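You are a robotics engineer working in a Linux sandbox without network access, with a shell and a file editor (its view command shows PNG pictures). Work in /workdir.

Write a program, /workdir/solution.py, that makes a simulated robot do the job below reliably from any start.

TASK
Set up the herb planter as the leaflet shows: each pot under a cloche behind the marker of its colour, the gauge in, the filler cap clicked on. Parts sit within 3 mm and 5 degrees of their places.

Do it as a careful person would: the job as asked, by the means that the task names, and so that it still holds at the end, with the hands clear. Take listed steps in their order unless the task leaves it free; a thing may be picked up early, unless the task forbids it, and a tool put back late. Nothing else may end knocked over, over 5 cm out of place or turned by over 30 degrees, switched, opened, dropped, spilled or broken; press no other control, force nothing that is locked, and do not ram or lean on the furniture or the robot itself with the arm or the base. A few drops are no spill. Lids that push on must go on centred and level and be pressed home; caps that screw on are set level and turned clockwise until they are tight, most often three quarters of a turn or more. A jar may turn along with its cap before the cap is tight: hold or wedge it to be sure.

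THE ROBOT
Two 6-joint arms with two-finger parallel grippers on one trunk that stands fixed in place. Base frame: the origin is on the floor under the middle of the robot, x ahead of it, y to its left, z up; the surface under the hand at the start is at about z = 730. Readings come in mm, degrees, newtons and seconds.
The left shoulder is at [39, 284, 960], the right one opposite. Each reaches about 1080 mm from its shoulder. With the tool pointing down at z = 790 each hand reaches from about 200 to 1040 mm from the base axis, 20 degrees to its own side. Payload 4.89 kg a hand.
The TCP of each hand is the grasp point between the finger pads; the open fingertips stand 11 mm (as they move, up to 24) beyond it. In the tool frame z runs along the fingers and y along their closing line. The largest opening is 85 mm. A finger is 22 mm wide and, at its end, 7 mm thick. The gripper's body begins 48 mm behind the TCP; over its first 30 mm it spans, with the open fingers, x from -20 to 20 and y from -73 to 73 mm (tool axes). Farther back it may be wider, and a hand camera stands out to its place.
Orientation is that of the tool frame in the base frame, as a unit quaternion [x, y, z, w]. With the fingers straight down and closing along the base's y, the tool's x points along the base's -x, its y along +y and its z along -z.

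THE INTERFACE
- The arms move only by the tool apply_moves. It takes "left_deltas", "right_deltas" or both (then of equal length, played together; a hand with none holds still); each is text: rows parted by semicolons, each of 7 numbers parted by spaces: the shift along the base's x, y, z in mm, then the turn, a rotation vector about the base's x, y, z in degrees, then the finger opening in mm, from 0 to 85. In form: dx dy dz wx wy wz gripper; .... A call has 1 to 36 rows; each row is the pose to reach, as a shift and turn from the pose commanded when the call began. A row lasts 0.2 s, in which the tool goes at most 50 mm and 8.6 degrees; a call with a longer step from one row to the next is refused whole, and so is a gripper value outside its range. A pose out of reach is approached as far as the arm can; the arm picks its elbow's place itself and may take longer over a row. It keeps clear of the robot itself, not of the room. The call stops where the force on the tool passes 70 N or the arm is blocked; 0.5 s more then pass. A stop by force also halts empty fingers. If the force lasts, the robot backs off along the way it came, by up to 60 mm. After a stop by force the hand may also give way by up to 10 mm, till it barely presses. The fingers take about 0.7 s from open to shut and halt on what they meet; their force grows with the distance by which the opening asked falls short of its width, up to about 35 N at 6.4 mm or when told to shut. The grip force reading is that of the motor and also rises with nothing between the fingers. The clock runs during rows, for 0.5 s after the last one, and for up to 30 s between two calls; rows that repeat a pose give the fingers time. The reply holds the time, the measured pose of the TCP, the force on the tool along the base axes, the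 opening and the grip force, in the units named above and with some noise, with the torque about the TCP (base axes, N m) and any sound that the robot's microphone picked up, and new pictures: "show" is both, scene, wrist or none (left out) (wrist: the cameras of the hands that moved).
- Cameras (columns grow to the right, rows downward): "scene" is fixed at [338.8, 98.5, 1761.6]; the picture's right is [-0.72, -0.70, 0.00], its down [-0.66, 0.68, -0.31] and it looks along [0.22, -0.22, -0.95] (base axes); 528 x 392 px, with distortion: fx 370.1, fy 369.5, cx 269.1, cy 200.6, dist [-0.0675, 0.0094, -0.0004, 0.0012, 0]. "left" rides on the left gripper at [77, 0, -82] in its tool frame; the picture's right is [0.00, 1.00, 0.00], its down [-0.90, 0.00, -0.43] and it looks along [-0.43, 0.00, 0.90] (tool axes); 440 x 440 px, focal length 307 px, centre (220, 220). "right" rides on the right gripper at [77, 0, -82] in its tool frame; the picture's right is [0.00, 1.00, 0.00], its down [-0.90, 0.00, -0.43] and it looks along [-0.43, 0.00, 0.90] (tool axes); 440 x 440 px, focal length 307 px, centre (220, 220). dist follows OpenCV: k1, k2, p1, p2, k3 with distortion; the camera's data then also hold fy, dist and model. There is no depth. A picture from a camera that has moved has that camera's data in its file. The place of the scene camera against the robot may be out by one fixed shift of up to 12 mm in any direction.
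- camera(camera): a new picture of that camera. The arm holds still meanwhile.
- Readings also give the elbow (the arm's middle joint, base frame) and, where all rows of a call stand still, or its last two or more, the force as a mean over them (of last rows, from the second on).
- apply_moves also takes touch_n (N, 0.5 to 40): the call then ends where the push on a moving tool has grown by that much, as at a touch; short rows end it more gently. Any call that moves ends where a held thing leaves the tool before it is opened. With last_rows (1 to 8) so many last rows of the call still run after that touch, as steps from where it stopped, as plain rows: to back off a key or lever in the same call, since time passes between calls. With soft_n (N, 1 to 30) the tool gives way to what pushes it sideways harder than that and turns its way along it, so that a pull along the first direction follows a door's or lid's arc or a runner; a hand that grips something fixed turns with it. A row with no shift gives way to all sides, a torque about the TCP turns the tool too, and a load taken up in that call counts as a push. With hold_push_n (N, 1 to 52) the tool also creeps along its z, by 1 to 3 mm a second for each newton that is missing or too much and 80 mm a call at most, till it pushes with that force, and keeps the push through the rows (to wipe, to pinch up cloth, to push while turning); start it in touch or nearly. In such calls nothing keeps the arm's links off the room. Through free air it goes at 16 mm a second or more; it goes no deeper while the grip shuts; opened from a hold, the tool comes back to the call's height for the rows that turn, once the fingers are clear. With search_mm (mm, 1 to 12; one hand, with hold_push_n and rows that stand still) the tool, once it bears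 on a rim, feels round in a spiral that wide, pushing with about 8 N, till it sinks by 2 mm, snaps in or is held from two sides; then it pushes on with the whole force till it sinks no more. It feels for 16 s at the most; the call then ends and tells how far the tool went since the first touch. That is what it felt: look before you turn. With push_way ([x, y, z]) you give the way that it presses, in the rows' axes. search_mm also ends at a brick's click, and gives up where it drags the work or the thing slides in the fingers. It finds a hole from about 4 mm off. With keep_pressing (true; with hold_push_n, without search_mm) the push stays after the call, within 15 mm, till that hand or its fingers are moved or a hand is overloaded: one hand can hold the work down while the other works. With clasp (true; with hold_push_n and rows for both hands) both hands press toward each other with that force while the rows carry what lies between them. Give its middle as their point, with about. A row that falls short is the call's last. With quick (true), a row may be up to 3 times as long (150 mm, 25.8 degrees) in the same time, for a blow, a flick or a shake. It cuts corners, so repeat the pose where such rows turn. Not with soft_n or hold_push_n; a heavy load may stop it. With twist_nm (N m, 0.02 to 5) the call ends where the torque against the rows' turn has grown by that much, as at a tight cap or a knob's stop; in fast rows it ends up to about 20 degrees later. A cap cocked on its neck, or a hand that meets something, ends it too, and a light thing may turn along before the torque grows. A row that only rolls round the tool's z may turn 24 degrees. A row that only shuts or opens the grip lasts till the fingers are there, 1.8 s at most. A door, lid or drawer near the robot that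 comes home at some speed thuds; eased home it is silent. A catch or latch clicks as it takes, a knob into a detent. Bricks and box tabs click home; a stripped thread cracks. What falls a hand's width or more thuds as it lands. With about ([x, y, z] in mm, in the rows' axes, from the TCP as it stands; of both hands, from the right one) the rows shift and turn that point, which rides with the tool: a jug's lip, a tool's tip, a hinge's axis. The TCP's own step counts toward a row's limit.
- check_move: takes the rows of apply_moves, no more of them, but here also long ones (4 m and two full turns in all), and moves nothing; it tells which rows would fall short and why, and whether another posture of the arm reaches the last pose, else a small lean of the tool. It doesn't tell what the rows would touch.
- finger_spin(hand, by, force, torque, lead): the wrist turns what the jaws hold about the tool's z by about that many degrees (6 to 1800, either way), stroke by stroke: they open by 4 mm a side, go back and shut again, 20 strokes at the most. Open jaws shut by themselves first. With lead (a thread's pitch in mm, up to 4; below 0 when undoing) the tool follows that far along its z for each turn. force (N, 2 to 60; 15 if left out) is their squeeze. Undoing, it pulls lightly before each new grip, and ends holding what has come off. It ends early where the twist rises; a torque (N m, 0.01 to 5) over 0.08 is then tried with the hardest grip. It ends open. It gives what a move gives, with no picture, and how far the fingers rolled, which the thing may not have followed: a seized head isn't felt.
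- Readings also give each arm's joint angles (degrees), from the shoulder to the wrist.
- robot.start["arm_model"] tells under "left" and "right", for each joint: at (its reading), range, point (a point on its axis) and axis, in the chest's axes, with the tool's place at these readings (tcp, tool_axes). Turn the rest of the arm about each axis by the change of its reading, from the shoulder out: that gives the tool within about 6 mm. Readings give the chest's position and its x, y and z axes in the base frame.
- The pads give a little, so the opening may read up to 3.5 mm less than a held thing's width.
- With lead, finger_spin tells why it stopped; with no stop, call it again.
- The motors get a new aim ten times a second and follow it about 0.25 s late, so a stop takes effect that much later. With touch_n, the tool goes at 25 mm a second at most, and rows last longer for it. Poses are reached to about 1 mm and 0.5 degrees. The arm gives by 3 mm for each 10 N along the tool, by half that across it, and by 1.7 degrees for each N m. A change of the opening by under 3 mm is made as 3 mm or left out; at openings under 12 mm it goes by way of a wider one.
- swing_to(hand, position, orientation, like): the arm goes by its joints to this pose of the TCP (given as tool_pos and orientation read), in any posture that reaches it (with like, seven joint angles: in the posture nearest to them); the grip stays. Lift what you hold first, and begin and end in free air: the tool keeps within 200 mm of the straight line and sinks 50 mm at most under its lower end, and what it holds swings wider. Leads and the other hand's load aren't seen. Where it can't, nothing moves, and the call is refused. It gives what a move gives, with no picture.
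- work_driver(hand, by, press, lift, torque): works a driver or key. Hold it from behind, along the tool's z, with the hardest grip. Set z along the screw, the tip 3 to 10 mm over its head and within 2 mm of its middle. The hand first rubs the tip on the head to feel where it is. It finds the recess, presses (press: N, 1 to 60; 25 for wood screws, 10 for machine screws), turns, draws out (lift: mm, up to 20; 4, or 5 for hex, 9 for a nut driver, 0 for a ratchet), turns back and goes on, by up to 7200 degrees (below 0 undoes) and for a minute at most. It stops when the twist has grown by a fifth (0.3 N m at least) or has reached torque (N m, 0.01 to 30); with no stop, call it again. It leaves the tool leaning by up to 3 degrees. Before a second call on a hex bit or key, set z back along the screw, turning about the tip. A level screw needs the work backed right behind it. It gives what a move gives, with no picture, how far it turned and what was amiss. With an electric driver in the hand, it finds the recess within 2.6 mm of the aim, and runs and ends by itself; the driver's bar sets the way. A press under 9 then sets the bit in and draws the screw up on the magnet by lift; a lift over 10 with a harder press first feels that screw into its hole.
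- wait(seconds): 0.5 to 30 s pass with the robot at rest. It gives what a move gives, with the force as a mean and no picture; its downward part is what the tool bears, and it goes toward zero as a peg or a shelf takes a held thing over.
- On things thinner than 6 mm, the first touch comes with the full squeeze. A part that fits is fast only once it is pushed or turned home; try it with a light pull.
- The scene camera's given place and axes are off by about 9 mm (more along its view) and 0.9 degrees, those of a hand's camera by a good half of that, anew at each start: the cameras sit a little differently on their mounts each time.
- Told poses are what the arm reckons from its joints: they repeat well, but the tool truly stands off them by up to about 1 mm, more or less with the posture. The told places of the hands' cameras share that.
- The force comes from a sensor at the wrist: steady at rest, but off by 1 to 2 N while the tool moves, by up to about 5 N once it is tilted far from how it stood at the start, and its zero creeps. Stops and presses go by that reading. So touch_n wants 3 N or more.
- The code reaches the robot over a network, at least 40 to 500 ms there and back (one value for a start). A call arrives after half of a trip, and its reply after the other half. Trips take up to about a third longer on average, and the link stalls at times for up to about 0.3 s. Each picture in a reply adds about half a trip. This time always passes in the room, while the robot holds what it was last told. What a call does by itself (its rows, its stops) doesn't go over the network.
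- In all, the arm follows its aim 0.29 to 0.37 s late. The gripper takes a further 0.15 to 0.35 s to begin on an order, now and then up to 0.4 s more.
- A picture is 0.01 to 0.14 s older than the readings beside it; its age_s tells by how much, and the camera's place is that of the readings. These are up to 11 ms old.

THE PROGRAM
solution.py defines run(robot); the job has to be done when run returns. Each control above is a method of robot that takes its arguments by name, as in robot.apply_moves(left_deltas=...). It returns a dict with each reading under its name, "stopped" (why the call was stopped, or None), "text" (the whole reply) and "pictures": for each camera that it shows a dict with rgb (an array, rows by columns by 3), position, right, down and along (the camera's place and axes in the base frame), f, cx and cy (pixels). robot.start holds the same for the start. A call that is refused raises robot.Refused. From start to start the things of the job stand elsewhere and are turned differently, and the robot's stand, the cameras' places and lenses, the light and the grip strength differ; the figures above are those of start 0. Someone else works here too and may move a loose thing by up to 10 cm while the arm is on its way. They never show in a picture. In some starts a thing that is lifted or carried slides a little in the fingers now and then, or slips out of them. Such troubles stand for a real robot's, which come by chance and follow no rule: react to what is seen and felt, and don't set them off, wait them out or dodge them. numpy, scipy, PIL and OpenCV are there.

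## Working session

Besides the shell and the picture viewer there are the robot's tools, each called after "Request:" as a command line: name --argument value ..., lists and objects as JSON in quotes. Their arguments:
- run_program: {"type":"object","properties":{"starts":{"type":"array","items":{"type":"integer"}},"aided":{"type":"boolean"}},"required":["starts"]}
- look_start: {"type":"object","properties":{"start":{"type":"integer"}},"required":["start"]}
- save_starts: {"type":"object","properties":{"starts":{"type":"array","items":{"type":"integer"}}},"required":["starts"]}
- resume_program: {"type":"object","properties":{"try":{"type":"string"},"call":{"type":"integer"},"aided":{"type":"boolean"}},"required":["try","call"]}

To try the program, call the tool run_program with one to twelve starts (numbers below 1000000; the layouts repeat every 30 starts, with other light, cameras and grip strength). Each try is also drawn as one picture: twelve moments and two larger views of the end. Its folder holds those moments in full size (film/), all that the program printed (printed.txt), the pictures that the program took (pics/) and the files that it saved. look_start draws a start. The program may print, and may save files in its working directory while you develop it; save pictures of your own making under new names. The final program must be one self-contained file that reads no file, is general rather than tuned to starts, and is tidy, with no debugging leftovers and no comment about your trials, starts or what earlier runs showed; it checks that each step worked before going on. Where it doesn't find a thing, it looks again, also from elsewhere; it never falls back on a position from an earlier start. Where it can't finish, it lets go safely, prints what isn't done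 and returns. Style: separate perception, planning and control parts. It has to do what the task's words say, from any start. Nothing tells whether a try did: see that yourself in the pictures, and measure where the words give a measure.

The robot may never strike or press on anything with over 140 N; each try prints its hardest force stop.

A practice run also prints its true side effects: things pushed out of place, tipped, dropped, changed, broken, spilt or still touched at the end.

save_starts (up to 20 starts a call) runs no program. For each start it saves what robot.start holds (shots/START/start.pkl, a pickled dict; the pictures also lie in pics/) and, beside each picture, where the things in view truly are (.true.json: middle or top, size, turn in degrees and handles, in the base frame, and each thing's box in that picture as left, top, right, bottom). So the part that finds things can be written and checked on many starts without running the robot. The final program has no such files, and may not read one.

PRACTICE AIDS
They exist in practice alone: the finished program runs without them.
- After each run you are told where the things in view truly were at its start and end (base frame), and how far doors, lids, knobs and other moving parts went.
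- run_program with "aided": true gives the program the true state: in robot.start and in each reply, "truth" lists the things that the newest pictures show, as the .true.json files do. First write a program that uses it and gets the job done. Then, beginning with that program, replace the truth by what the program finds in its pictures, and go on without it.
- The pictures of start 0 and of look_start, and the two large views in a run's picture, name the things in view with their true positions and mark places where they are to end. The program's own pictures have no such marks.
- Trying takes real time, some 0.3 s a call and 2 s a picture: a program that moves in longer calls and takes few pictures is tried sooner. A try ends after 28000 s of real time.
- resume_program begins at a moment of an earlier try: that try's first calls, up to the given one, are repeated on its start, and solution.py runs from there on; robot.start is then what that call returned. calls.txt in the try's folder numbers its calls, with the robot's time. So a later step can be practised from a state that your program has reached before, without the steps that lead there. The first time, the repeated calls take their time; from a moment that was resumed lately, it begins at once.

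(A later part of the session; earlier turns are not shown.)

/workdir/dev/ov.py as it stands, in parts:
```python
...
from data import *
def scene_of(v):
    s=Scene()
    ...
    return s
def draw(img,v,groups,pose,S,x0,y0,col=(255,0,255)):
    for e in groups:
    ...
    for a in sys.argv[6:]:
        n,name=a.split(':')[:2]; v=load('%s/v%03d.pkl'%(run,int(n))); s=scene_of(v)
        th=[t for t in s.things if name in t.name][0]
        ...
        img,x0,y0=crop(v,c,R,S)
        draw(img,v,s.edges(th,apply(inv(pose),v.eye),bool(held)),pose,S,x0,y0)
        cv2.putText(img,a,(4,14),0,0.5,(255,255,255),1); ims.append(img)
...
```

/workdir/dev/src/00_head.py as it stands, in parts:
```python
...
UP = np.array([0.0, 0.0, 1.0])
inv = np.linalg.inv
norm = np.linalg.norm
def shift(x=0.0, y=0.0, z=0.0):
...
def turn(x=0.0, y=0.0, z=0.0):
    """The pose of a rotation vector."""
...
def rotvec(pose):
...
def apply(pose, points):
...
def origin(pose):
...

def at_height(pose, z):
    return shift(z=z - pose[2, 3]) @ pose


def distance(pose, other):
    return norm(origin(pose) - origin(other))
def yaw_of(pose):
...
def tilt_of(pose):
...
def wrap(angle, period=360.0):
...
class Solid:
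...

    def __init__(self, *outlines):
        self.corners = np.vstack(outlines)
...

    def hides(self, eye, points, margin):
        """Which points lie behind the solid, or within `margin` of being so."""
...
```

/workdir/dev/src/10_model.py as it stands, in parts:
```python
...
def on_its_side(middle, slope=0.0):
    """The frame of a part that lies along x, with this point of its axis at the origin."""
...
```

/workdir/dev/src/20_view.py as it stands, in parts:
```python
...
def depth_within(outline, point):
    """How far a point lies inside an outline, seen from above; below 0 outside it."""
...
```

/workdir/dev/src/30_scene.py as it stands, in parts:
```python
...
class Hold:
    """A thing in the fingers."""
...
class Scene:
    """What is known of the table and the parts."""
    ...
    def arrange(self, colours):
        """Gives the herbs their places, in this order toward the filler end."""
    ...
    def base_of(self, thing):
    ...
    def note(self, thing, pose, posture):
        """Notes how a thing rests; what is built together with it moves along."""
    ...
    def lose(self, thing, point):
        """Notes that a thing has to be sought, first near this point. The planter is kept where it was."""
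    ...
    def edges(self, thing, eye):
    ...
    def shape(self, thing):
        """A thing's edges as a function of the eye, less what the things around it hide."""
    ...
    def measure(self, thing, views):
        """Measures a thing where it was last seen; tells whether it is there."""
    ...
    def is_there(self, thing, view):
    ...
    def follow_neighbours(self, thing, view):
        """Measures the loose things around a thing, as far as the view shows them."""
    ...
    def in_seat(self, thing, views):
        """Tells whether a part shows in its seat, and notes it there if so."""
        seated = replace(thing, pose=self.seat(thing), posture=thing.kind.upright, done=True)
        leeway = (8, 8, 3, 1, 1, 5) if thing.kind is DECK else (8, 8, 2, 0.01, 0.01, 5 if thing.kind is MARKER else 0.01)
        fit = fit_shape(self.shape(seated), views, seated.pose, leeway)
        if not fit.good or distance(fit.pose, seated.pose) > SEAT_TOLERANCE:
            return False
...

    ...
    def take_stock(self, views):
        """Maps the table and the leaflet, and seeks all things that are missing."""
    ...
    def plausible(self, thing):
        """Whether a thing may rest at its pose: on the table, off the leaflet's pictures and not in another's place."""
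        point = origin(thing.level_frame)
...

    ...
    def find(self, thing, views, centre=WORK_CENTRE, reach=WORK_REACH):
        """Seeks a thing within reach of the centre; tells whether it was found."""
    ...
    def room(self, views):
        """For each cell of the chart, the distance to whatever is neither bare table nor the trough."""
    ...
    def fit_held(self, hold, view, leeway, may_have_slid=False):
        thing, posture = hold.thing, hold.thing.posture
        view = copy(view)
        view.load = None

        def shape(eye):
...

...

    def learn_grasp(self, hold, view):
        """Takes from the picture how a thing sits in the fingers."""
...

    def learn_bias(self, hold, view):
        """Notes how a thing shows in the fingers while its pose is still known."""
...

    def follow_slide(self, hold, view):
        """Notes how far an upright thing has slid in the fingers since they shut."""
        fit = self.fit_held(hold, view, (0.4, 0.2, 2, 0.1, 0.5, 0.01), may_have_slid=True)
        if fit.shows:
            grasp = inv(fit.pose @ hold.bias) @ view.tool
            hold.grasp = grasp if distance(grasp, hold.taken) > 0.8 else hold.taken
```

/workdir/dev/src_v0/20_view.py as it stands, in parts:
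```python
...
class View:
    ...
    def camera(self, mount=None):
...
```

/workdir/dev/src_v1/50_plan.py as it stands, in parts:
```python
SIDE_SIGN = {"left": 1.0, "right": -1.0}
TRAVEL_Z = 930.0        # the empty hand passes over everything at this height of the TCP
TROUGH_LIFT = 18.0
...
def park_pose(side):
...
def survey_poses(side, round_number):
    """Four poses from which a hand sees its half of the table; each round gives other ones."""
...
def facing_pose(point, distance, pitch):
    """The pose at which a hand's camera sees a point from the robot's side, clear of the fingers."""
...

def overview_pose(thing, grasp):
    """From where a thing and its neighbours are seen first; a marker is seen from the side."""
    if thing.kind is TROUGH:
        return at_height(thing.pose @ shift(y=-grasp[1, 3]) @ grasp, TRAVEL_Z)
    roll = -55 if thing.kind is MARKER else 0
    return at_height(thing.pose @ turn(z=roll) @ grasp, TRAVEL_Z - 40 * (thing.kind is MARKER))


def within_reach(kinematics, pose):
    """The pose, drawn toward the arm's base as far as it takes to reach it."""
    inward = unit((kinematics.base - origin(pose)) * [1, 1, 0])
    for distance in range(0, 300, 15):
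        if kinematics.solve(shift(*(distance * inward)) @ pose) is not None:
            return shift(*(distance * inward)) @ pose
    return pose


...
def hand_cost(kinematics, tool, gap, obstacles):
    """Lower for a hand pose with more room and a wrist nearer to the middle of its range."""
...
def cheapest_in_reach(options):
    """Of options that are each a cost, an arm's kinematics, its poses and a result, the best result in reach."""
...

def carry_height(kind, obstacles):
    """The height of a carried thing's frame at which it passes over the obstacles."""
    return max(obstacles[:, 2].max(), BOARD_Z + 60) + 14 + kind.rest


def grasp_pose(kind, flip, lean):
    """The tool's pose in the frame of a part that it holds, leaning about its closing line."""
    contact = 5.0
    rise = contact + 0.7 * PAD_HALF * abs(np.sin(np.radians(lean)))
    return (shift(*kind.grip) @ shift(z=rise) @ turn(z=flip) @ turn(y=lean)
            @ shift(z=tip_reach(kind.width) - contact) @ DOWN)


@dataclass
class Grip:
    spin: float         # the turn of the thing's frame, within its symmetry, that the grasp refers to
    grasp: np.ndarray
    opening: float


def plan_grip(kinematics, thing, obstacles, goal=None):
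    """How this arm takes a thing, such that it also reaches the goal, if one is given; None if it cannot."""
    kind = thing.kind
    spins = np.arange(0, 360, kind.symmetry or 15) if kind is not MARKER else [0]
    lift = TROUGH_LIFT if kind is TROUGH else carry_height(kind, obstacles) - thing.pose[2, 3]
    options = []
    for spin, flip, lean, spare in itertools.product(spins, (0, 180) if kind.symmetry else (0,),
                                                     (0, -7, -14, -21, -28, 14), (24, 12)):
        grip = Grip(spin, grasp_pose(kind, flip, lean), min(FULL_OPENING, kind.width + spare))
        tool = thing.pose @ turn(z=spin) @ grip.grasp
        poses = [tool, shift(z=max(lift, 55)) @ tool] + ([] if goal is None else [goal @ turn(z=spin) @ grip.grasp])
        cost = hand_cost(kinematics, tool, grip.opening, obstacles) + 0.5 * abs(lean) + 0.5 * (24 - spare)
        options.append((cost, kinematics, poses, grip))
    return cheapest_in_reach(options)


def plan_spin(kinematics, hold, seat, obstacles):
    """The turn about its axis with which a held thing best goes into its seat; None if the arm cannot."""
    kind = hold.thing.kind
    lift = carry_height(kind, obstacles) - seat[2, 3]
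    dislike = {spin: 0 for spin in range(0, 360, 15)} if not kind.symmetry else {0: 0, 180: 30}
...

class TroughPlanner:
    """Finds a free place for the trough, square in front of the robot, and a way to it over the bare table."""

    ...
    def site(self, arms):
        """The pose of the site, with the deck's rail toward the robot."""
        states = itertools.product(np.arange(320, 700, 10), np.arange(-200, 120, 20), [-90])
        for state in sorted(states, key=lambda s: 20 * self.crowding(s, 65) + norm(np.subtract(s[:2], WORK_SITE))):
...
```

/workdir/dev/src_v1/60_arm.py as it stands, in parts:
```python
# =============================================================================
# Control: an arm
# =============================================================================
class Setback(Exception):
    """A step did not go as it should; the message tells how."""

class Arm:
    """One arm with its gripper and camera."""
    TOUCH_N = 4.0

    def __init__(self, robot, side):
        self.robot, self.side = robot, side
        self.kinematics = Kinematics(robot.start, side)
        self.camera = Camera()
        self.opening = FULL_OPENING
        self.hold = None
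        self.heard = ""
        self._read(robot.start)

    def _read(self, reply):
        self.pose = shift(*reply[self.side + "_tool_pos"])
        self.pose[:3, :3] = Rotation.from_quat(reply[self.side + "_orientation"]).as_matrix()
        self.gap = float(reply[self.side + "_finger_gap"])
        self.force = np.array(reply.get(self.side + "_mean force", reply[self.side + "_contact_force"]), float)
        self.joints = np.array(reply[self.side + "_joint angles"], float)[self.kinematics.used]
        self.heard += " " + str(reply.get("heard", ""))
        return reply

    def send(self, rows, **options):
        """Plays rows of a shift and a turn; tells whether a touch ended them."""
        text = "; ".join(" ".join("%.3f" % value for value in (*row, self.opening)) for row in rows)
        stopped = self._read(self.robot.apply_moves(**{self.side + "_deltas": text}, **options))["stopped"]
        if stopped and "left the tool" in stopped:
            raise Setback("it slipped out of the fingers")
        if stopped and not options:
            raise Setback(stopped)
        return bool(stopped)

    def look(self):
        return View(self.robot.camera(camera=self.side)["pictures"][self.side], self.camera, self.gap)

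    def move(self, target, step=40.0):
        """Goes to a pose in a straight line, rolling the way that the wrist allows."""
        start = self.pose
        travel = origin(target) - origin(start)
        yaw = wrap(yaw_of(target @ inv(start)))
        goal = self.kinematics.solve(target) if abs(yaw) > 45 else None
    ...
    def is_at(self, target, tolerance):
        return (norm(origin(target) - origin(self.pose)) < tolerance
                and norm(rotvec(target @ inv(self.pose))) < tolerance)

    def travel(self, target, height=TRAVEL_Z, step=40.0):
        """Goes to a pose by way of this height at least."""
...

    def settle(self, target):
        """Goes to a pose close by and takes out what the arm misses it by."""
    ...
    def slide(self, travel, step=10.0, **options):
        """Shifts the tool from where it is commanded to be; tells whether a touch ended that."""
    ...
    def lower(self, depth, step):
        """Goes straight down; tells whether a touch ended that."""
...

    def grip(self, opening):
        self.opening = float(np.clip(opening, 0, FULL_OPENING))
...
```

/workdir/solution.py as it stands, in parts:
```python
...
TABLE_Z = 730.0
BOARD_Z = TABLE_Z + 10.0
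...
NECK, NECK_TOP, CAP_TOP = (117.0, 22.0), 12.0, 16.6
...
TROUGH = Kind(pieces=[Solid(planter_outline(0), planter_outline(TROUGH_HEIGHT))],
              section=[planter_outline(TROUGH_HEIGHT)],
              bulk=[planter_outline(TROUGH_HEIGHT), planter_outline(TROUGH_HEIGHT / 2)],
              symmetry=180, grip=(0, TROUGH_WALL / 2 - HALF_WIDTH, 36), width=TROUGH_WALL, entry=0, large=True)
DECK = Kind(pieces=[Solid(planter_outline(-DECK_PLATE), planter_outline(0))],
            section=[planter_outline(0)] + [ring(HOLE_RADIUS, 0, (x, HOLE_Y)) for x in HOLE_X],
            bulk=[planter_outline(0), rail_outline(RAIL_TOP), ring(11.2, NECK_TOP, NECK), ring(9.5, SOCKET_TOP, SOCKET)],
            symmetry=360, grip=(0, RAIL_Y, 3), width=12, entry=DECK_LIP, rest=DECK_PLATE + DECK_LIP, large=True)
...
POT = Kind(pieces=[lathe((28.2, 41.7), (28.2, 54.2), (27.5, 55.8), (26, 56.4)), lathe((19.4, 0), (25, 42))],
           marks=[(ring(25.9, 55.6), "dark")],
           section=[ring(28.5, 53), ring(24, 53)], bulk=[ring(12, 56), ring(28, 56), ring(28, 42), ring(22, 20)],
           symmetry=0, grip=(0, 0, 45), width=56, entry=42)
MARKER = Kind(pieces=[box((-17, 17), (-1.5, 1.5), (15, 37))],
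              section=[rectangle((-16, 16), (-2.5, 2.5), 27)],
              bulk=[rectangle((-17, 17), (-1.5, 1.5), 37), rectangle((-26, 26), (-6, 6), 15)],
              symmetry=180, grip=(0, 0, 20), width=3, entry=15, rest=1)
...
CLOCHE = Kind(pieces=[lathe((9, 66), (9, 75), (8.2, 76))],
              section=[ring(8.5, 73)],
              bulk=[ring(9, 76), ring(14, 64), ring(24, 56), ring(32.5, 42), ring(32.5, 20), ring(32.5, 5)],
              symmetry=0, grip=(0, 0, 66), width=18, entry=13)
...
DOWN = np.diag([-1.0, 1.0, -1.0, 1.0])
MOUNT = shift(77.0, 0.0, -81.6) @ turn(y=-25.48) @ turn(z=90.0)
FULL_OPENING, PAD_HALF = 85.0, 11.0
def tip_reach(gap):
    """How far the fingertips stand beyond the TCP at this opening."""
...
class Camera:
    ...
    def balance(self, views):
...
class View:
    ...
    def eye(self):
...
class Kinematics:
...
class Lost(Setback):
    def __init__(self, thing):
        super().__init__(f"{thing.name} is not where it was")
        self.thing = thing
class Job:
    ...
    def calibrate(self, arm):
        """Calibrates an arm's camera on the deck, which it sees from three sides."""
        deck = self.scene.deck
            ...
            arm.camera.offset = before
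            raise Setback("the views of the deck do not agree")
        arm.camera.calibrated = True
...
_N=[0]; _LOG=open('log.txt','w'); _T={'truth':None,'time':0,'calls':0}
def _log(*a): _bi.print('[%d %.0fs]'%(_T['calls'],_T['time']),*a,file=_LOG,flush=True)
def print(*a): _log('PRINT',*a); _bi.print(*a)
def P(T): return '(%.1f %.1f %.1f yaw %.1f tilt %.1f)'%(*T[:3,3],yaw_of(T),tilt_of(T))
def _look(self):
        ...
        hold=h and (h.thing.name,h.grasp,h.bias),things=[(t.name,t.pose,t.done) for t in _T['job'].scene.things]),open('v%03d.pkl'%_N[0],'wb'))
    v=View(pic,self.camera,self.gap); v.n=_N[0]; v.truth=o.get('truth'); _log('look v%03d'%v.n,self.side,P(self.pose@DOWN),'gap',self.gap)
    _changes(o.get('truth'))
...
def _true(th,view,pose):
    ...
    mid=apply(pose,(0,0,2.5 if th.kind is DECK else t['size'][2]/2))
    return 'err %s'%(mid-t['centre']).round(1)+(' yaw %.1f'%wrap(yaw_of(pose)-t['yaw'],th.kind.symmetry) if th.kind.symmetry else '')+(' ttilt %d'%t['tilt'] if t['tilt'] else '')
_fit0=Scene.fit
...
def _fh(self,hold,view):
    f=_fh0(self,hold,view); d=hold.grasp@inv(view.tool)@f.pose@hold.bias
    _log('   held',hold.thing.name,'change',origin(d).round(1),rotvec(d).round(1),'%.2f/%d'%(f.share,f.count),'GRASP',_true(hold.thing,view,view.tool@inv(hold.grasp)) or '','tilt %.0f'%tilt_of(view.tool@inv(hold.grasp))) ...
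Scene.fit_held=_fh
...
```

```bash
cd /workdir && sed -i '/^from copy import copy$/d' dev/src/00_head.py && python - <<'E'
p='/workdir/dev/src/30_scene.py'; s=open(p).read()
s=s.replace('''        view = copy(view)
        view.load = None
''','')
s=s.replace('''    def follow_slide(self, hold, view):
        """Notes how far an upright thing has slid in the fingers since they shut."""
''','''    def follow_held(self, hold, view):
        """Notes how far an upright thing has slid in the fingers since they shut, and what it hides."""
''')
s=s.replace('''            hold.grasp = grasp if distance(grasp, hold.taken) > 0.8 else hold.taken
''','''            hold.grasp = grasp if distance(grasp, hold.taken) > 0.8 else hold.taken
        view.load = hold.thing.kind.solids, view.tool @ inv(hold.grasp)
''')
s=s.replace('''        leeway = (8, 8, 3, 1, 1, 5) if thing.kind is DECK else (8, 8, 2, 0.01, 0.01, 5 if thing.kind is MARKER else 0.01)
        fit = fit_shape(self.shape(seated), views, seated.pose, leeway)
''','''        tilt, yaw = 1.0 if thing.kind is DECK else 0.01, 5.0 if seated.posture.symmetry else 0.01
        fit = fit_shape(self.shape(seated), views, seated.pose, (8, 8, 2, tilt, tilt, yaw))
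''')
open(p,'w').write(s)

p='/workdir/dev/src/50_plan.py'; s=open(p).read()
s=s.replace('''def at_height(pose, z):
    return shift(z=z - pose[2, 3]) @ pose


''','')
a=s.index("def overview_pose"); b=s.index("def within_reach")
s=s[:a]+'''def overview_pose(thing, grasp):
    """From where a thing and its neighbours are seen first; a marker in its rack is seen from the side."""
    if thing.kind is TROUGH:
        return at_height(thing.pose @ shift(y=-grasp[1, 3]) @ grasp, TRAVEL_Z + 30)
    if thing.kind is MARKER and not thing.fallen:
        return at_height(thing.pose @ turn(z=-55) @ grasp, TRAVEL_Z - 40)
    return at_height(thing.pose @ grasp, max(TRAVEL_Z, (thing.pose @ grasp)[2, 3] + 70))


def hovering_pose(kinematics, point, height, roll):
    """The pose of a hand that points down at a point from this height over it, rolled so far from the arm's way."""
    return shift(*point) @ shift(z=height) @ turn(z=kinematics.heading(point) + roll) @ DOWN


'''+s[b:]
s=s.replace('''    for distance in range(0, 300, 15):
        if kinematics.solve(shift(*(distance * inward)) @ pose) is not None:
            return shift(*(distance * inward)) @ pose
    return pose
''','''    trials = (shift(*(way * inward)) @ pose for way in range(0, 300, 15))
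    return next((trial for trial in trials if kinematics.solve(trial) is not None), pose)
''')
a=s.index("def carry_height"); b=s.index("class TroughPlanner")
s=s[:a]+'''def carry_height(kind, obstacles):
    """The height of an upright thing's frame at which it passes over the obstacles."""
    return max(obstacles[:, 2].max(), BOARD_Z + 60) + 22 + kind.upright.rest


def grasp_pose(posture, flip, lean):
    """The tool's pose in the frame of a part that it holds, leaning about its closing line."""
    contact = 5.0
    rise = contact + 0.7 * PAD_HALF * abs(np.sin(np.radians(lean)))
    return (inv(posture.frame) @ shift(*posture.grip) @ shift(z=rise) @ turn(z=flip) @ turn(y=lean)
            @ shift(z=tip_reach(posture.width) - contact) @ DOWN)


@dataclass
class Grip:
    spin: float         # the turn of the thing's frame, within its symmetry, that the grasp refers to
    grasp: np.ndarray
    opening: float


def plan_grip(kinematics, thing, obstacles, goal=None):
    """How this arm takes a thing, such that it also reaches the goal, if one is given; None if it cannot."""
    posture = thing.posture
    spins = [0] if thing.kind is MARKER else np.arange(0, 360, posture.symmetry or 15)
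    flips = (0, 180) if posture.symmetry else (0,)
    lift = 55.0 if thing.kind is TROUGH else max(55.0, carry_height(thing.kind, obstacles) - thing.pose[2, 3])
    options = []
    for spin, flip, lean, spare in itertools.product(spins, flips, (0, -7, -14, -21, -28, 14), (24, 12, 6)):
        grip = Grip(spin, grasp_pose(posture, flip, lean), min(FULL_OPENING, posture.width + spare))
        tool = thing.pose @ turn(z=spin) @ grip.grasp
        poses = [tool, shift(z=lift) @ tool] + ([] if goal is None else [goal @ turn(z=spin) @ grip.grasp])
        cost = hand_cost(kinematics, tool, grip.opening, obstacles) + 0.5 * abs(lean) + 0.05 * (24 - spare) ** 2
        options.append((cost, kinematics, poses, grip))
    return cheapest_in_reach(options)


def plan_spin(kinematics, hold, seat, obstacles):
    """The turn about its axis with which a held thing best goes into its seat; None if the arm cannot."""
    posture = hold.thing.posture
    lift = carry_height(hold.thing.kind, obstacles) - seat[2, 3]
    options = []
    for spin in range(0, 360, posture.symmetry or 15):
        tool = seat @ turn(z=spin) @ hold.grasp
        cost = hand_cost(kinematics, tool, release_opening(posture), obstacles)
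        options.append((cost + 30 * bool(posture.symmetry and spin), kinematics, [tool, shift(z=lift) @ tool], spin))
    return cheapest_in_reach(options)


def release_opening(posture):
    return max(14.0, posture.width + 9)


def meeting_pose(planter, taker_side):
    """Where a part that lay on its side is handed over: behind the planter, its top slanting up toward the taker."""
    middle = shift(planter[0, 3] + 170, planter[1, 3], TRAVEL_Z)
    return middle @ turn(z=90 * SIDE_SIGN[taker_side]) @ on_its_side(35, slope=45)


'''+s[b:]
s=s.replace('''        states = itertools.product(np.arange(320, 700, 10), np.arange(-200, 120, 20), [-90])''','''        states = itertools.product(np.arange(320, 700, 10), np.arange(-200, 120, 20), [-90])''')
open(p,'w').write(s)

p='/workdir/dev/src/60_arm.py'; s=open(p).read()
s=s.replace('''# Control: an arm''','''# Control: the arms''')
a=s.index("class Arm:"); b=s.index("    def move(self")
s=s[:a]+'''class Arm:
    """One arm with its gripper and camera."""
    TOUCH_N = 4.0

    def __init__(self, robot, side):
        self.robot, self.side = robot, side
        self.kinematics = Kinematics(robot.start, side)
        self.opening = FULL_OPENING
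        self.hold = None
        self.snaps = 0
        self._read(robot.start)
        picture = robot.start["pictures"][side]
        self.camera = Camera(apply(inv(self.pose), picture["position"]))
        seek_fingers(View(picture, self.camera, self.gap))

    def _read(self, reply):
        self.pose = shift(*reply[self.side + "_tool_pos"])
        self.pose[:3, :3] = Rotation.from_quat(reply[self.side + "_orientation"]).as_matrix()
        self.gap = float(reply[self.side + "_finger_gap"])
        self.force = np.array(reply.get(self.side + "_mean force", reply[self.side + "_contact_force"]), float)
        self.joints = np.array(reply[self.side + "_joint angles"], float)[self.kinematics.used]
        self.snaps += "snap" in str(reply.get("heard", ""))
        return reply

    @property
    def held_pose(self):
        return self.pose @ inv(self.hold.grasp)

    @property
    def has_lost_hold(self):
        return self.hold is not None and self.gap < 0.5 * self.hold.thing.posture.width

    def send(self, rows, **options):
        """Plays rows of a shift and a turn; tells whether a touch ended them."""
        text = "; ".join(" ".join("%.3f" % value for value in (*row, self.opening)) for row in rows)
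        try:
            stopped = self._read(self.robot.apply_moves(**{self.side + "_deltas": text}, **options))["stopped"]
        except self.robot.Refused as refusal:
            raise Setback(f"a move was refused: {refusal}") from refusal
        if self.has_lost_hold or (stopped and "left the tool" in stopped):
            raise Setback("it slipped out of the fingers")
        if stopped and not options:
            raise Setback(stopped)
        return bool(stopped)

    def look(self):
        return View(self.robot.camera(camera=self.side)["pictures"][self.side], self.camera, self.gap)

'''+s[b:]
s=s.replace('''        return (norm(origin(target) - origin(self.pose)) < tolerance
                and norm(rotvec(target @ inv(self.pose))) < tolerance)
''','''        return distance(target, self.pose) < tolerance and norm(rotvec(target @ inv(self.pose))) < tolerance
''')
s=s.replace('''    def settle(self, target):''','''    def look_from(self, pose):
        self.travel(within_reach(self.kinematics, pose), min(TRAVEL_Z, max(self.pose[2, 3], pose[2, 3])))
        return self.look()

    def settle(self, target):''') if False else s
s=s.replace('''    def settle(self, target):''','''    def rise(self):
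        if self.pose[2, 3] < TRAVEL_Z - 2:
            self.move(at_height(self.pose, TRAVEL_Z))

    def look_from(self, pose, height=TRAVEL_Z):
        """Looks with the empty hand from this pose, or from as near to it as the arm reaches."""
        if self.pose[2, 3] < height - 2:
            self.move(at_height(self.pose, height))
        self.opening = FULL_OPENING
        self.travel(within_reach(self.kinematics, pose), height)
        if self.gap < FULL_OPENING - 2:
            self.grip(FULL_OPENING)
        return self.look()

    def settle(self, target):''')
s=s[:s.index("    def grip(self")]+'''    def feel_way_down(self, push):
        """Feels round for the way into a seat, and pushes into it."""
        self.send([np.zeros(6)] * 3, hold_push_n=push, search_mm=4.0, push_way=[0, 0, -1])

    def grip(self, opening):
        self.opening = float(np.clip(opening, 0, FULL_OPENING))
        self.send([np.zeros(6)] * 3)

    def let_go(self):
        """Opens the fingers a little and draws them off the thing."""
        posture, self.hold = self.hold.thing.posture, None
        self.grip(release_opening(posture))
        self.slide(25 * UP, 6.0)
        self.slide(50 * UP, 25.0)

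    def park(self):
        if not self.is_at(park_pose(self.side), 5.0):
            self.rise()
            self.opening = FULL_OPENING
            self.travel(park_pose(self.side))


class Arms:
    """Both arms. While one of them works, the other waits aside."""

    def __init__(self, robot):
        self.both = [Arm(robot, side) for side in SIDE_SIGN]
        self.working = self.both[0]

    def __iter__(self):
        return iter(self.both)

    def other(self, arm):
        return self.both[1 - self.both.index(arm)]

    def by_nearness(self, point):
        return sorted(self.both, key=lambda arm: norm((arm.kinematics.base - point)[:2]))

    def use(self, arm):
        self.other(arm).park()
        self.working = arm
        return arm
'''
open(p,'w').write(s)
E
cat > dev/src/65_lookout.py <<'E'
# =============================================================================
# Control: looking around
# =============================================================================

class Lookout:
    """Moves the empty hands to where their cameras see what has to be known."""

    def __init__(self, arms, scene):
        self.arms, self.scene = arms, scene
        self.surveys = 0

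    def survey(self):
        """Looks over the whole table, from other places each time, for all that is missing."""
        views = []
        for arm in self.arms:
            self.arms.use(arm)
            own = [arm.look_from(pose) for pose in survey_poses(arm.side, self.surveys)]
            if self.surveys == 0:
                arm.camera.balance(own)
            views += own
        self.surveys += 1
        self.scene.take_stock(views)
        return views

    def study_leaflet(self, views):
        """Takes the order of the herbs from the leaflet's view from above; tells whether these views led to it."""
        for view in views:
            panel = leaflet_panel(view)
            if panel is not None:
                middle = view.on_plane(np.argwhere(panel).mean(0)[::-1], TABLE_Z + 40)
                arm = self.arms.use(self.arms.by_nearness(middle)[0])
                colours = read_leaflet(arm.look_from(facing_pose(middle, 330, -15))) or read_leaflet(view)
                if colours:
                    self.scene.arrange(colours)
                    return True
        return False

    def follow(self, thing, views):
        """Measures a thing in new views; tells how far it has gone."""
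        gone = self.scene.follow(thing, views)
        if gone is None:
            raise Setback(f"{thing.name} is not where it was")
        return gone

    def calibrate(self, arm):
        """Calibrates an arm's camera on the deck, which it sees from three sides."""
        if arm.camera.calibrated:
            return
        deck = self.scene.deck
        self.arms.use(arm)
        poses = [hovering_pose(arm.kinematics, origin(deck.pose), 150, roll) for roll in (-85, 85, 0)]
        views = [arm.look_from(pose, pose[2, 3] if index else TRAVEL_Z) for index, pose in enumerate(poses)]
        self.follow(deck, views[-1:])
        before = arm.camera.offset
        if calibrate(views, self.scene.shape(deck), deck.pose) < 0.7:
            arm.camera.offset = before
            raise Setback("the views of the deck do not agree")
        arm.camera.calibrated = True
        self.scene.measure(deck, views)

    def measure_trough(self, arm):
        """Measures the trough in views of both its ends."""
        trough = self.scene.trough
        square = min((trough.pose @ turn(z=spin) for spin in (-90, 90)), key=lambda pose: abs(yaw_of(pose)))
        self.follow(trough, [arm.look_from(at_height(square @ shift(y=y) @ DOWN, TRAVEL_Z)) for y in (-70, 70)])

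    def look_twice(self, arm, point, height, rolls):
        self.arms.use(arm)
        return [arm.look_from(hovering_pose(arm.kinematics, point, height, roll)) for roll in rolls]

    def search(self, thing):
        """Seeks a lost thing, first around where it was last seen, then all over the table."""
        scene = self.scene
        if thing.last_seen is not None:
            centre = np.r_[thing.last_seen[:2], TABLE_Z]
            views = self.look_twice(self.arms.by_nearness(centre)[0], centre, 240, (-50, 50))
            if scene.find(thing, views, centre, 250):
                return
        if thing.handled and thing.place is not None and self.inspect(thing):
            return
        self.survey()
        if thing.pose is None or thing.last_seen is not None:
            raise Setback(f"{thing.name} is nowhere to be seen")

    def inspect(self, thing):
        """Looks at a part's seat from two sides; tells whether it sits there."""
        scene = self.scene
        point = np.r_[scene.seat(thing)[:2, 3], TABLE_Z]
        views = self.look_twice(self.arms.by_nearness(point)[0], point, 220, (-60, 60))
        if thing.kind is not DECK:
            self.follow(scene.deck, views)
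        return scene.in_seat(thing, views)
E
cat > dev/src/68_handling.py <<'E'
# =============================================================================
# Control: taking parts and putting them in
# =============================================================================

class Picker:
    """Gets a part into a hand, held as it is needed upright."""

    def __init__(self, arms, scene, lookout):
        self.arms, self.scene, self.lookout = arms, scene, lookout

    def choose_arm(self, thing, goal=None):
        obstacles = self.scene.obstacles(thing)
        for arm in self.arms.by_nearness(origin(thing.pose)):
            if plan_grip(arm.kinematics, thing, obstacles, goal) is not None:
                return arm
        self.scene.lose(thing, origin(thing.pose))
        raise Setback("no hand can get at it")

    def aim(self, arm, thing, goal):
        """Brings the open hand over a thing, measures it from there and returns the grasp."""
        scene, views = self.scene, []
        for _ in range(6):
            grip = plan_grip(arm.kinematics, thing, scene.obstacles(thing), goal)
            if grip is None:
                raise Setback("the hand cannot get at it")
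            thing.pose, posture = thing.pose @ turn(z=grip.spin), thing.posture
            above = shift(z=55) @ thing.pose @ grip.grasp
            if views:
                arm.opening = grip.opening
                arm.travel(above, TRAVEL_Z if norm((origin(above) - origin(arm.pose))[:2]) > 30 else above[2, 3])
                views.append(arm.look())
            else:
                views.append(arm.look_from(overview_pose(thing, grip.grasp)))
            if self.lookout.follow(thing, views[-2:]) > 6.0 or thing.posture is not posture:
                views = views[-1:]
            elif len(views) > 1:
                return grip.grasp
            scene.follow_neighbours(thing, views[-1])
        raise Setback("it does not stay in one place")

    def reach_down(self, arm, thing, target):
        """Lowers the open fingers around a thing. Where they have to reach the ground, they feel for it."""
        posture = thing.posture
        arm.settle(at_height(target, arm.pose[2, 3]))
        to_ground = posture.rest + posture.grip[2] < 1.0
        if arm.lower(arm.pose[2, 3] - target[2, 3] - 5 * to_ground, 4.0):
            raise Setback("a finger met something on the way down")
        if to_ground and arm.lower(12, 1.0):
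            target = at_height(target, arm.pose[2, 3] + tip_reach(posture.width) - tip_reach(arm.gap))
        arm.settle(target)
        if not self.scene.is_there(thing, arm.look()):
            raise Setback("it is not between the fingers")

    def shut(self, arm, thing, pose):
        """Shuts the fingers on a thing at this pose, which they centre between them."""
        opening, width = arm.opening, thing.posture.width
        arm.grip(0)
        gap = arm.gap
        if not max(1.0, width - 3.5) < gap < width + 2.0:
            arm.grip(opening)
            raise Setback(f"the fingers shut to {gap:.0f} mm")
        view = arm.look()
        local = inv(view.tool) @ pose
        off_centre = apply(local @ inv(thing.posture.frame), thing.posture.grip)[1]
        grasp = inv(shift(y=-off_centre) @ local)
        arm.hold = Hold(thing, pose, grasp, grasp)
        thing.pose, thing.done, thing.handled = None, False, True
        return view

    def pick(self, arm, thing, goal=None):
        self.arms.use(arm)
        grasp = self.aim(arm, thing, goal)
        self.reach_down(arm, thing, thing.pose @ grasp)
        view = self.shut(arm, thing, thing.pose)
        if thing.kind.large:
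            self.scene.learn_grasp(arm.hold, view)
        else:
            self.scene.learn_bias(arm.hold, view)

    def fetch(self, thing, goal=None):
        """Lifts a part and returns the arm that then holds it."""
        arm = self.choose_arm(thing, goal)
        self.lookout.calibrate(arm)
        if thing.kind is DECK:
            self.lookout.measure_trough(self.arms.use(arm))
        self.pick(arm, thing, goal)
        arm.slide(34 * UP, 5.0)
        return self.hand_over(arm) if thing.fallen else arm

    def hand_over(self, giver):
        """Has the other hand take a part that lay on its side by its top; returns that hand's arm."""
        taker, hold = self.arms.other(giver), giver.hold
        thing, fallen = hold.thing, hold.thing.posture
        upright = thing.kind.upright
        giver.travel(meeting_pose(self.scene.trough.pose, taker.side) @ hold.grasp, step=30.0)
        pose = giver.held_pose
        target = min((pose @ grasp_pose(upright, flip, 0) for flip in (0, 180)), key=lambda tool: tool[0, 0])
        approach = 65 * pose[:3, 2]
        taker.opening = upright.width + 14
        taker.travel(shift(*approach) @ target)
        taker.settle(shift(*approach) @ target)
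        try:
            if taker.slide(-approach, 3.0, touch_n=taker.TOUCH_N):
                raise Setback("a finger of the other hand met something")
            taker.settle(target)
            thing.posture = upright
            self.shut(taker, thing, pose)
        except Setback:
            thing.posture = fallen
            taker.slide(approach)
            taker.park()
            raise
        taker.hold.home = shift(*hold.home[:2, 3], (hold.home @ inv(fallen.frame))[2, 3] - fallen.rest)
        giver.hold = None
        giver.grip(fallen.width + 12)
        giver.slide(-70 * giver.pose[:3, 2])
        self.arms.use(taker)
        self.scene.learn_grasp(taker.hold, taker.look())
        return taker

    def free_hand(self, arm):
        """Leaves an arm empty and clear of the things: what it holds goes back to where it came from."""
        hold = arm.hold
        if hold is not None:
            try:
                if not arm.has_lost_hold:
                    self.set_down(arm)
            except Setback as setback:
                print(f"{hold.thing.name}: {setback}")
            self.scene.lose(hold.thing, origin(arm.held_pose))
            arm.let_go()
        arm.rise()

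    def set_down(self, arm):
        hold = arm.hold
        lift = TROUGH_LIFT if hold.thing.kind is TROUGH else 34.0
        above = shift(z=lift) @ hold.home @ hold.grasp
        arm.travel(above, above[2, 3] if hold.thing.kind is TROUGH else TRAVEL_Z + 40, 25.0)
        arm.settle(above)
        arm.lower(lift + 2, 1.5)


class Insertion:
    """Brings the part that an arm holds into its seat."""
    TRIES = 4

    def __init__(self, arm, scene, lookout):
        self.arm, self.scene, self.lookout = arm, scene, lookout
        self.hold, self.thing = arm.hold, arm.hold.thing
        obstacles = scene.obstacles(self.thing)
        self.spin = plan_spin(arm.kinematics, self.hold, scene.seat(self.thing), obstacles)
        if self.spin is None:
            raise Setback("the hand cannot get at its seat")
        self.high = carry_height(self.thing.kind, obstacles) - self.seat[2, 3]

    @property
    def seat(self):
        return self.scene.seat(self.thing) @ turn(z=self.spin)

    @property
    def offset(self):
        """Where the part is, in its seat's frame."""
        return origin(inv(self.seat) @ self.arm.held_pose)

    def tool_over(self, height, behind=0.0):
        """The tool's pose with the part at this height over its seat, and so far behind it."""
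        return shift(*(behind * self.scene.seat(self.thing)[:3, 1])) @ self.seat @ shift(z=height) @ self.hold.grasp

    def go(self, pose, step=25.0):
        self.arm.travel(pose, self.tool_over(self.high)[2, 3], step)

    def watch(self):
        """Measures the part in the fingers and what it goes into; tells whether that has kept its place."""
        view = self.arm.look()
        self.scene.follow_held(self.hold, view)
        return self.lookout.follow(self.scene.base_of(self.thing), [view]) < 4.0

    def line_up(self):
        """Brings the part to just over its seat; tells whether it is there. The deck would hide its seat."""
        arm, entry = self.arm, self.thing.kind.entry
        if self.thing.kind is DECK:
            self.go(self.tool_over(self.high + 40, behind=115) @ shift(x=-90))
            if not self.watch():
                return False
        self.go(self.tool_over(self.high))
        if self.thing.kind is not DECK and not self.watch():
            return False
        arm.move(self.tool_over(entry + 9), 15.0)
        if self.thing.kind is not DECK and not self.watch():
            return False
        arm.settle(self.tool_over(entry + 3))
        return True

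    def sink(self):
        """Lowers the part till it bears; tells whether that is in its seat."""
        arm = self.arm
        if not (arm.lower(8, 1.0) or (self.offset[2] > 6 and arm.lower(self.offset[2] - 4, 2.5))):
            arm.lower(self.offset[2] + 3, 1.0)
        if self.offset[2] > 2.2 and self.thing.kind is not CLOCHE:
            arm.feel_way_down(10.0)
        if self.thing.kind is not DECK and not self.watch():
            return False
        return abs(self.offset[2]) < 3.0 and norm(self.offset[:2]) < (2.0 if self.thing.kind is CLOCHE else 5.0)

    def run(self):
        if self.thing.kind is not DECK:
            self.go(self.tool_over(self.high, behind=110))
        for _ in range(self.TRIES):
            if self.line_up() and self.sink():
                self.arm.let_go()
                return
        raise Setback("it does not go into its seat")
E
cat > dev/src/70_job.py <<'E'
# =============================================================================
# Control: the job
# =============================================================================

class Job:
    """The leaflet's steps, each tried again where its check fails."""
    TRIES = 5

    def __init__(self, robot):
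        self.arms = Arms(robot)
        self.scene = Scene()
        self.lookout = Lookout(self.arms, self.scene)
        self.picker = Picker(self.arms, self.scene, self.lookout)
        self.survey_views = None

    @property
    def cap_clicked(self):
        return any(arm.snaps for arm in self.arms)

    def run(self):
        scene = self.scene
        for _ in range(3):
            self.survey_views = self.lookout.survey()
            if self.lookout.study_leaflet(self.survey_views):
                break
        else:
            print("The leaflet could not be read; the pots are only matched to their markers.")
        if not (self.attempt(scene.trough, self.draw_trough) and self.attempt(scene.deck, self.install)):
            return
        for _ in range(2):
            for part in scene.parts:
                if not part.done and (part.kind is not CLOCHE or scene.pots[scene.cloches.index(part)].done):
                    self.attempt(part, self.install)
            self.attempt(scene.deck, self.review)
            if all(part.done for part in scene.parts):
                return

    def attempt(self, thing, step):
        for _ in range(self.TRIES):
            try:
                for needed in (self.scene.base_of(thing), thing):
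                    if needed.pose is None or needed.last_seen is not None:
                        self.lookout.search(needed)
                step(thing)
                return True
            except Setback as setback:
                print(f"{thing.name}: {setback}")
                for arm in self.arms:
                    self.picker.free_hand(arm)
        return False

    def finish(self):
        for arm in self.arms:
            self.picker.free_hand(arm)
        for arm in self.arms:
            arm.park()

    def report(self):
        missing = [f"{thing.name} is not in its place" for thing in self.scene.things if not thing.done]
        missing += [] if self.cap_clicked else ["the filler cap was not heard to click on"]
        print(f"Not done: {'; '.join(missing)}." if missing else "The planter is set up.")

    # ---- the steps ----

    def draw_trough(self, trough):
        """Carries the trough, low over the table, to where both arms reach all of it."""
        views, self.survey_views = self.survey_views or self.lookout.survey(), None
        planner = TroughPlanner(self.scene.chart, self.scene.room(views))
        site = planner.site([arm.kinematics for arm in self.arms])
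        if site is None:
            raise Setback("there is no free place for it")
        arm = self.picker.choose_arm(trough)
        self.picker.pick(arm, trough)
        route = planner.route(arm.kinematics, arm.hold.home, site, arm.hold.grasp)
        if route is None:
            raise Setback("the arm cannot carry it to a free place")
        arm.slide(TROUGH_LIFT * UP, 5.0)
        for pose in route:
            arm.move(pose @ arm.hold.grasp, 25.0)
        arm.lower(TROUGH_LIFT + 1, 2.0)
        arm.let_go()
        self.scene.note(trough, site, TROUGH.upright)
        self.lookout.measure_trough(arm)
        if distance(trough.pose, site) > 25:
            raise Setback("it has not come to its place")
        trough.done = True

    def install(self, thing):
        """Takes a part, puts it into its seat and checks that it sits there."""
        scene = self.scene
        if scene.deck.done:
            for arm in self.arms:
                self.lookout.calibrate(arm)
        if not thing.done:
            arm = self.picker.fetch(thing, scene.seat(thing) if thing.kind is DECK else None)
            Insertion(arm, scene, self.lookout).run()
            self.check(arm, thing)
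        if thing is scene.cap and not self.cap_clicked:
            self.press_cap()

    def check(self, arm, thing):
        """Looks whether a part that has just been let go sits in its seat."""
        scene = self.scene
        scene.lose(thing, origin(scene.seat(thing)))
        view = arm.look_from(at_height(arm.pose, max(TRAVEL_Z, arm.pose[2, 3])))
        if thing.kind is not DECK:
            self.lookout.follow(scene.deck, [view])
        if not (scene.in_seat(thing, [view]) or self.lookout.inspect(thing)):
            raise Setback("it does not sit in its seat")

    def press_cap(self):
        """Presses on the cap with the shut fingers till it snaps on."""
        cap = self.scene.cap
        arm = self.arms.use(self.arms.working)
        self.lookout.follow(self.scene.deck, [arm.look_from(hovering_pose(arm.kinematics, origin(cap.pose), 140, 0))])
        arm.grip(0)
        above = hovering_pose(arm.kinematics, origin(cap.pose), CAP_TOP + tip_reach(0) + 7, 0)
        arm.travel(above)
        arm.settle(above)
        unloaded = arm.force[2]
        arm.lower(12, 1.0)
        pushed = 0.0
        while not self.cap_clicked and arm.force[2] - unloaded < 52 and pushed < 24:
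            arm.slide(-3 * UP, 1.0)
            pushed += 3
        arm.slide((pushed + 45) * UP, 8.0)
        if not self.cap_clicked:
            raise Setback("it did not snap on")

    def review(self, deck):
        """Looks over the whole planter; a part that is not seen in its seat has to be put in again."""
        scene, arm = self.scene, self.arms.working
        views = [arm.look_from(hovering_pose(arm.kinematics, apply(deck.pose, (x, 0, 0)), 190, 0)) for x in (-70, 70)]
        self.lookout.follow(deck, views)
        for part in scene.parts:
            if part.done and not (scene.in_seat(part, views) or self.lookout.inspect(part)):
                scene.lose(part, origin(part.pose))


def run(robot):
    job = Job(robot)
    try:
        job.run()
    except Setback as setback:
        print(f"Stopped early: {setback}")
    try:
        job.finish()
    except Setback as setback:
        print(f"The hands could not be cleared: {setback}")
    job.report()
E
cat > dev/rec.py <<'E'
# ---- dev only: recording ----
import pickle as _pk, time as _time, builtins as _bi
_N=[0]; _LOG=open('log.txt','w'); _T={'truth':None,'time':0,'calls':0}
def _log(*a): _bi.print('[%d %.0fs]'%(_T['calls'],_T['time']),*a,file=_LOG,flush=True)
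def print(*a): _log('PRINT',*a); _bi.print(*a)
def P(T): return '(%.1f %.1f %.1f yaw %.1f tilt %.1f)'%(*T[:3,3],yaw_of(T),tilt_of(T))
def _pi(t): return None if t.posture is None else [t.kind.upright,*t.kind.fallen].index(t.posture)
def _look(self):
    o=self.robot.camera(camera=self.side); pic=o["pictures"][self.side]; _N[0]+=1; _T['calls']+=1
    _T['truth']=o.get('truth')
    h=self.hold; sc=_T['job'].scene
    _pk.dump(dict(pic=pic,mount=self.camera.offset.copy(),told=origin(self.camera.mount),cal=self.camera.calibrated,gain=self.camera.gain,gap=self.gap,side=self.side,truth=o.get('truth'),
        hold=h and (h.thing.name,h.grasp,h.bias,h.taken),things=[(t.name,t.pose,t.done,_pi(t),t.handled) for t in sc.things],maps=(sc.table,sc.leaflet,sc.holders)),open('v%03d.pkl'%_N[0],'wb'))
    v=View(pic,self.camera,self.gap); v.n=_N[0]; v.truth=o.get('truth'); _log('look v%03d'%v.n,self.side,P(self.pose@DOWN),'gap',self.gap)
    _changes(o.get('truth'))
    return v
Arm.look=_look
_SEEN={}
def _changes(tr):
    for t in tr or []:
        k=t['name']; c=np.array(t['centre']); old=_SEEN.setdefault(k,[])
        near=[o for o in old if norm(o[0]-c)<4 and abs(o[1]-t['tilt'])<4]
        if not near:
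            if len(old)>=(3 if k=='cloche' else 1): _log('   TRUE',k,t['centre'],'yaw',t['yaw'],'tilt',t['tilt'])
            old.append((c,t['tilt']))
_read0=Arm._read
def _read(self,r):
    _read0(self,r); _T['time']=r['time']; _T['calls']+=1; _T['text']=r.get('text')
    if r.get('stopped') or r.get('heard'): _log('   STOP' if r.get('stopped') else '   ',(r.get('stopped') or '')[:130],r.get('heard',''),P(self.pose@DOWN),self.force,'gap',self.gap)
    return r
Arm._read=_read
def _true(th,view,pose):
    if not getattr(view,'truth',None): return None
    key='cloche' if th.kind is CLOCHE else th.name.split()[-1]
    c=[t for t in view.truth if t['name'].endswith(key) and (th.kind not in (POT,MARKER) or t['name'].startswith(th.colour))]
    if not c: return None
    t=min(c,key=lambda t:norm(np.array(t['centre'])-origin(pose)))
    mid=apply(pose,(0,0,2.5 if th.kind is DECK else t['size'][2]/2))
    sym=th.kind.upright.symmetry
    return 'err %s'%(mid-t['centre']).round(1)+(' yaw %.1f'%wrap(yaw_of(pose)-t['yaw'],sym) if sym and not t['tilt']>20 else '')+(' ttilt %d'%t['tilt'] if t['tilt'] else '')
def _wrap(cls,name):
    def deco(f):
        old=getattr(cls,name); setattr(cls,name,lambda self,*a,**k:f(old,self,*a,**k))
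    return deco
_fs0=fit_shape
def fit_shape(*a,**k): _T['fit']=_fs0(*a,**k); return _T['fit']
def _F(f): return '%.2f/%d/%.1f'%(f.share,f.count,f.spread)
@_wrap(Scene,'fit')
def _(old,self,thing,views,*a,**k):
    f=old(self,thing,views,*a,**k); _log('   fit',thing.name,'p%d'%_pi(thing),[getattr(v,'n',0) for v in views],P(f.pose),_F(f),_true(thing,views[-1],f.pose) or ''); return f
@_wrap(Scene,'in_seat')
def _(old,self,thing,views):
    seat=self.seat(thing); r=old(self,thing,views); f=_T['fit']; d=inv(seat)@f.pose
    _log('   seat' if r else '   SEAT?',thing.name,[v.n for v in views],origin(d).round(1),rotvec(d).round(1),_F(f),_true(thing,views[-1],f.pose) or ''); return r
def _held(tag):
    def f(old,self,hold,view):
        t0=hold.taken; old(self,hold,view); f=_T['fit']; d=t0@inv(view.tool)@f.pose@(hold.bias if tag=='held' else np.eye(4)); now=view.tool@inv(hold.grasp)
        _log('   '+tag,hold.thing.name,'change',origin(d).round(1),rotvec(d).round(1),_F(f),'GRASP',_true(hold.thing,view,now) or '','tilt %.0f'%tilt_of(now))
    return f
_wrap(Scene,'follow_held')(_held('held')); _wrap(Scene,'learn_bias')(_held('bias')); _wrap(Scene,'learn_grasp')(_held('learn'))
@_wrap(Job,'__init__')
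def _(old,self,robot): _T['job']=self; _T['calls']=-2; old(self,robot); _changes(robot.start.get('truth'))
@_wrap(Job,'attempt')
def _(old,self,thing,step): _log('=====',thing.name,step.__name__); return old(self,thing,step)
@_wrap(Insertion,'sink')
def _(old,self):
    r=old(self); _log('   sunk' if r else '   NOTSUNK',self.thing.name,self.offset.round(1),'F',self.arm.force); return r
@_wrap(Arm,'feel_way_down')
def _(old,self,*a):
    p=self.pose; _log('   FEEL from',P(p@DOWN)); old(self,*a); _log('   felt',(origin(self.pose)-origin(p)).round(1),self.force,_T['text'][:260].replace('\n',' '))
E
cat > dev/data.py <<'E'
import pickle,glob,json,sys,numpy as np,cv2
sys.path.insert(0,'/workdir')
from solution import *
def truth_pose(t):
    n=t['name']; T=shift(t['centre'][0],t['centre'][1],t['foot_top_z'][0])@turn(z=t['yaw'])
    if n=='planter deck': T=T@shift(z=11)
    return T
def load(f,cam=None):
    d=pickle.load(open(f,'rb'))
    if cam is None: cam=Camera(d.get('told',origin(MOUNT)))
    cam.offset=d['mount'].copy(); cam.gain=d.get('gain',cam.gain); cam.calibrated=d.get('cal',True)
    v=View(d['pic'],cam,d['gap']); v.truth=d['truth']; v.file=f; v.side=d['side']; v.d=d; return v
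def scene_of(v):
    s=Scene()
    for t in s.things:
        for e in v.d['things']:
            if e[0]==t.name:
                t.pose,t.done=e[1:3]; t.posture=t.kind.upright
                if len(e)>3: t.posture=[t.kind.upright,*t.kind.fallen][e[3] or 0]; t.handled=e[4]
    if 'maps' in v.d: s.table,s.leaflet,s.holders=v.d['maps']
    return s
def P(T): return '(%.2f %.2f %.2f yaw %.2f tilt %.2f)'%(*T[:3,3],yaw_of(T),tilt_of(T))
E
python - <<'E'
p='/workdir/dev/ov.py'; s=open(p).read()
a=s.index('def scene_of'); b=s.index('def draw')
s=s[:a]+s[b:]
s=s.replace("s.edges(th,apply(inv(pose),v.eye),bool(held))","s.edges(th,apply(inv(pose),v.eye))")
open(p,'w').write(s)
E
cat > dev/t_stock.py <<'E'
"""offline: take_stock on recorded survey views"""
import sys,time; sys.path.insert(0,'/workdir/dev')
from ov import *
from multiprocessing import Pool
cv2.setNumThreads(1)
def one(r):
    cams={}; views=[]
    for n in range(1,9):
        d=pickle.load(open('%s/v%03d.pkl'%(r,n),'rb')); cams.setdefault(d['side'],Camera(d.get('told',origin(MOUNT))))
        v=load('%s/v%03d.pkl'%(r,n),cams[d['side']]); v.camera.calibrated=False; views.append(v)
    for side,c in cams.items(): c.balance([v for v in views if v.side==side])
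    s=Scene(); t0=time.time(); s.take_stock(views); dt=time.time()-t0
    tr=[t for v in views for t in v.truth or []]; out=[]
    for th in s.things:
        key='cloche' if th.kind is CLOCHE else th.name.split()[-1]
        c=[t for t in tr if t['name'].endswith(key) and (th.kind not in (POT,MARKER) or t['name'].startswith(th.colour))]
        if th.pose is None: out.append(th.name+' MISSING'); continue
        if not c: continue
        e=min(norm(np.array(t['centre'][:2])-th.pose[:2,3]) for t in c)
        if e>6: out.append('%s %.0f'%(th.name,e))
    lf=[t for t in tr if t['name']=='leaflet']
    dl=min(-depth_within(s.leaflet,origin(t.pose)) for t in s.things if t.pose is not None) if s.leaflet is not None else -1
    dtb=min(depth_within(s.table,origin(t.pose)) for t in s.things if t.pose is not None)
    return '%s %.1fs leaf x%.0f y%.0f..%.0f true %s room %.0f table %.0f %s'%(r[5:],dt,s.leaflet[:,0].min(),s.leaflet[:,1].min(),s.leaflet[:,1].max(),lf and lf[0]['centre'][:2],dl,dtb,out)
if __name__=='__main__':
    for l in Pool(6).imap(one,sys.argv[1:]): print(l)
E
dev/build.sh && nproc && python dev/t_stock.py runs/014_* runs/012_* runs/013_*
```

```text
2
014_start10 18.4s leaf x870 y-340..20 true [959.0, -124.0] room 196 table 223 []
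014_start11 18.2s leaf x1015 y-465..-50 true [] room 162 table 227 []
014_start12 18.5s leaf x1040 y-495..-70 true [] room 198 table 227 ['the red pot 8']
014_start13 18.2s leaf x1020 y-460..-45 true [] room 185 table 216 ['the red pot 7', 'the gauge 8']
014_start14 18.4s leaf x925 y-500..-40 true [] room 190 table 227 ['the red pot 9']
014_start2 18.9s leaf x1065 y-410..15 true [] room 212 table 212 ['the red pot 6']
014_start3 18.7s leaf x970 y-310..140 true [] room 190 table 198 ['the red pot 10']
014_start4 18.6s leaf x975 y-60..65 true [] room 186 table 220 []
014_start5 17.9s leaf x985 y-380..-70 true [960.0, -150.0] room 250 table 216 []
014_start6 18.2s leaf x1015 y-385..65 true [] room 51 table 146 ['the filler cap 559', 'the red pot 7', 'the red marker 7', 'the yellow marker 7', 'the gauge 8']
014_start8 18.3s leaf x875 y-365..75 true [960.0, -150.0] room 186 table 224 ['the blue marker MISSING']
014_start9 17.9s leaf x925 y-380..85 true [] room 164 table 225 ['the red pot 9']multiprocessing.pool.RemoteTraceback: 
"""
Traceback (most recent call last):
  File "/workdir/dev/t_stock.py", line 9, in one
    d=pickle.load(open('%s/v%03d.pkl'%(r,n),'rb')); cams.setdefault(d['side'],Camera(d.get('told',origin(MOUNT))))
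                  ~~~~^^^^^^^^^^^^^^^^^^^^^^^^^^^
FileNotFoundError: [Errno 2] No such file or directory: 'runs/012_start101/v001.pkl'
"""

The above exception was the direct cause of the following exception:

Traceback (most recent call last):
  File "/workdir/dev/t_stock.py", line 26, in <module>
    for l in Pool(6).imap(one,sys.argv[1:]): print(l)
             ~~~~~~~~~~~~^^^^^^^^^^^^^^^^^^
FileNotFoundError: [Errno 2] No such file or directory: 'runs/012_start101/v001.pkl'
```

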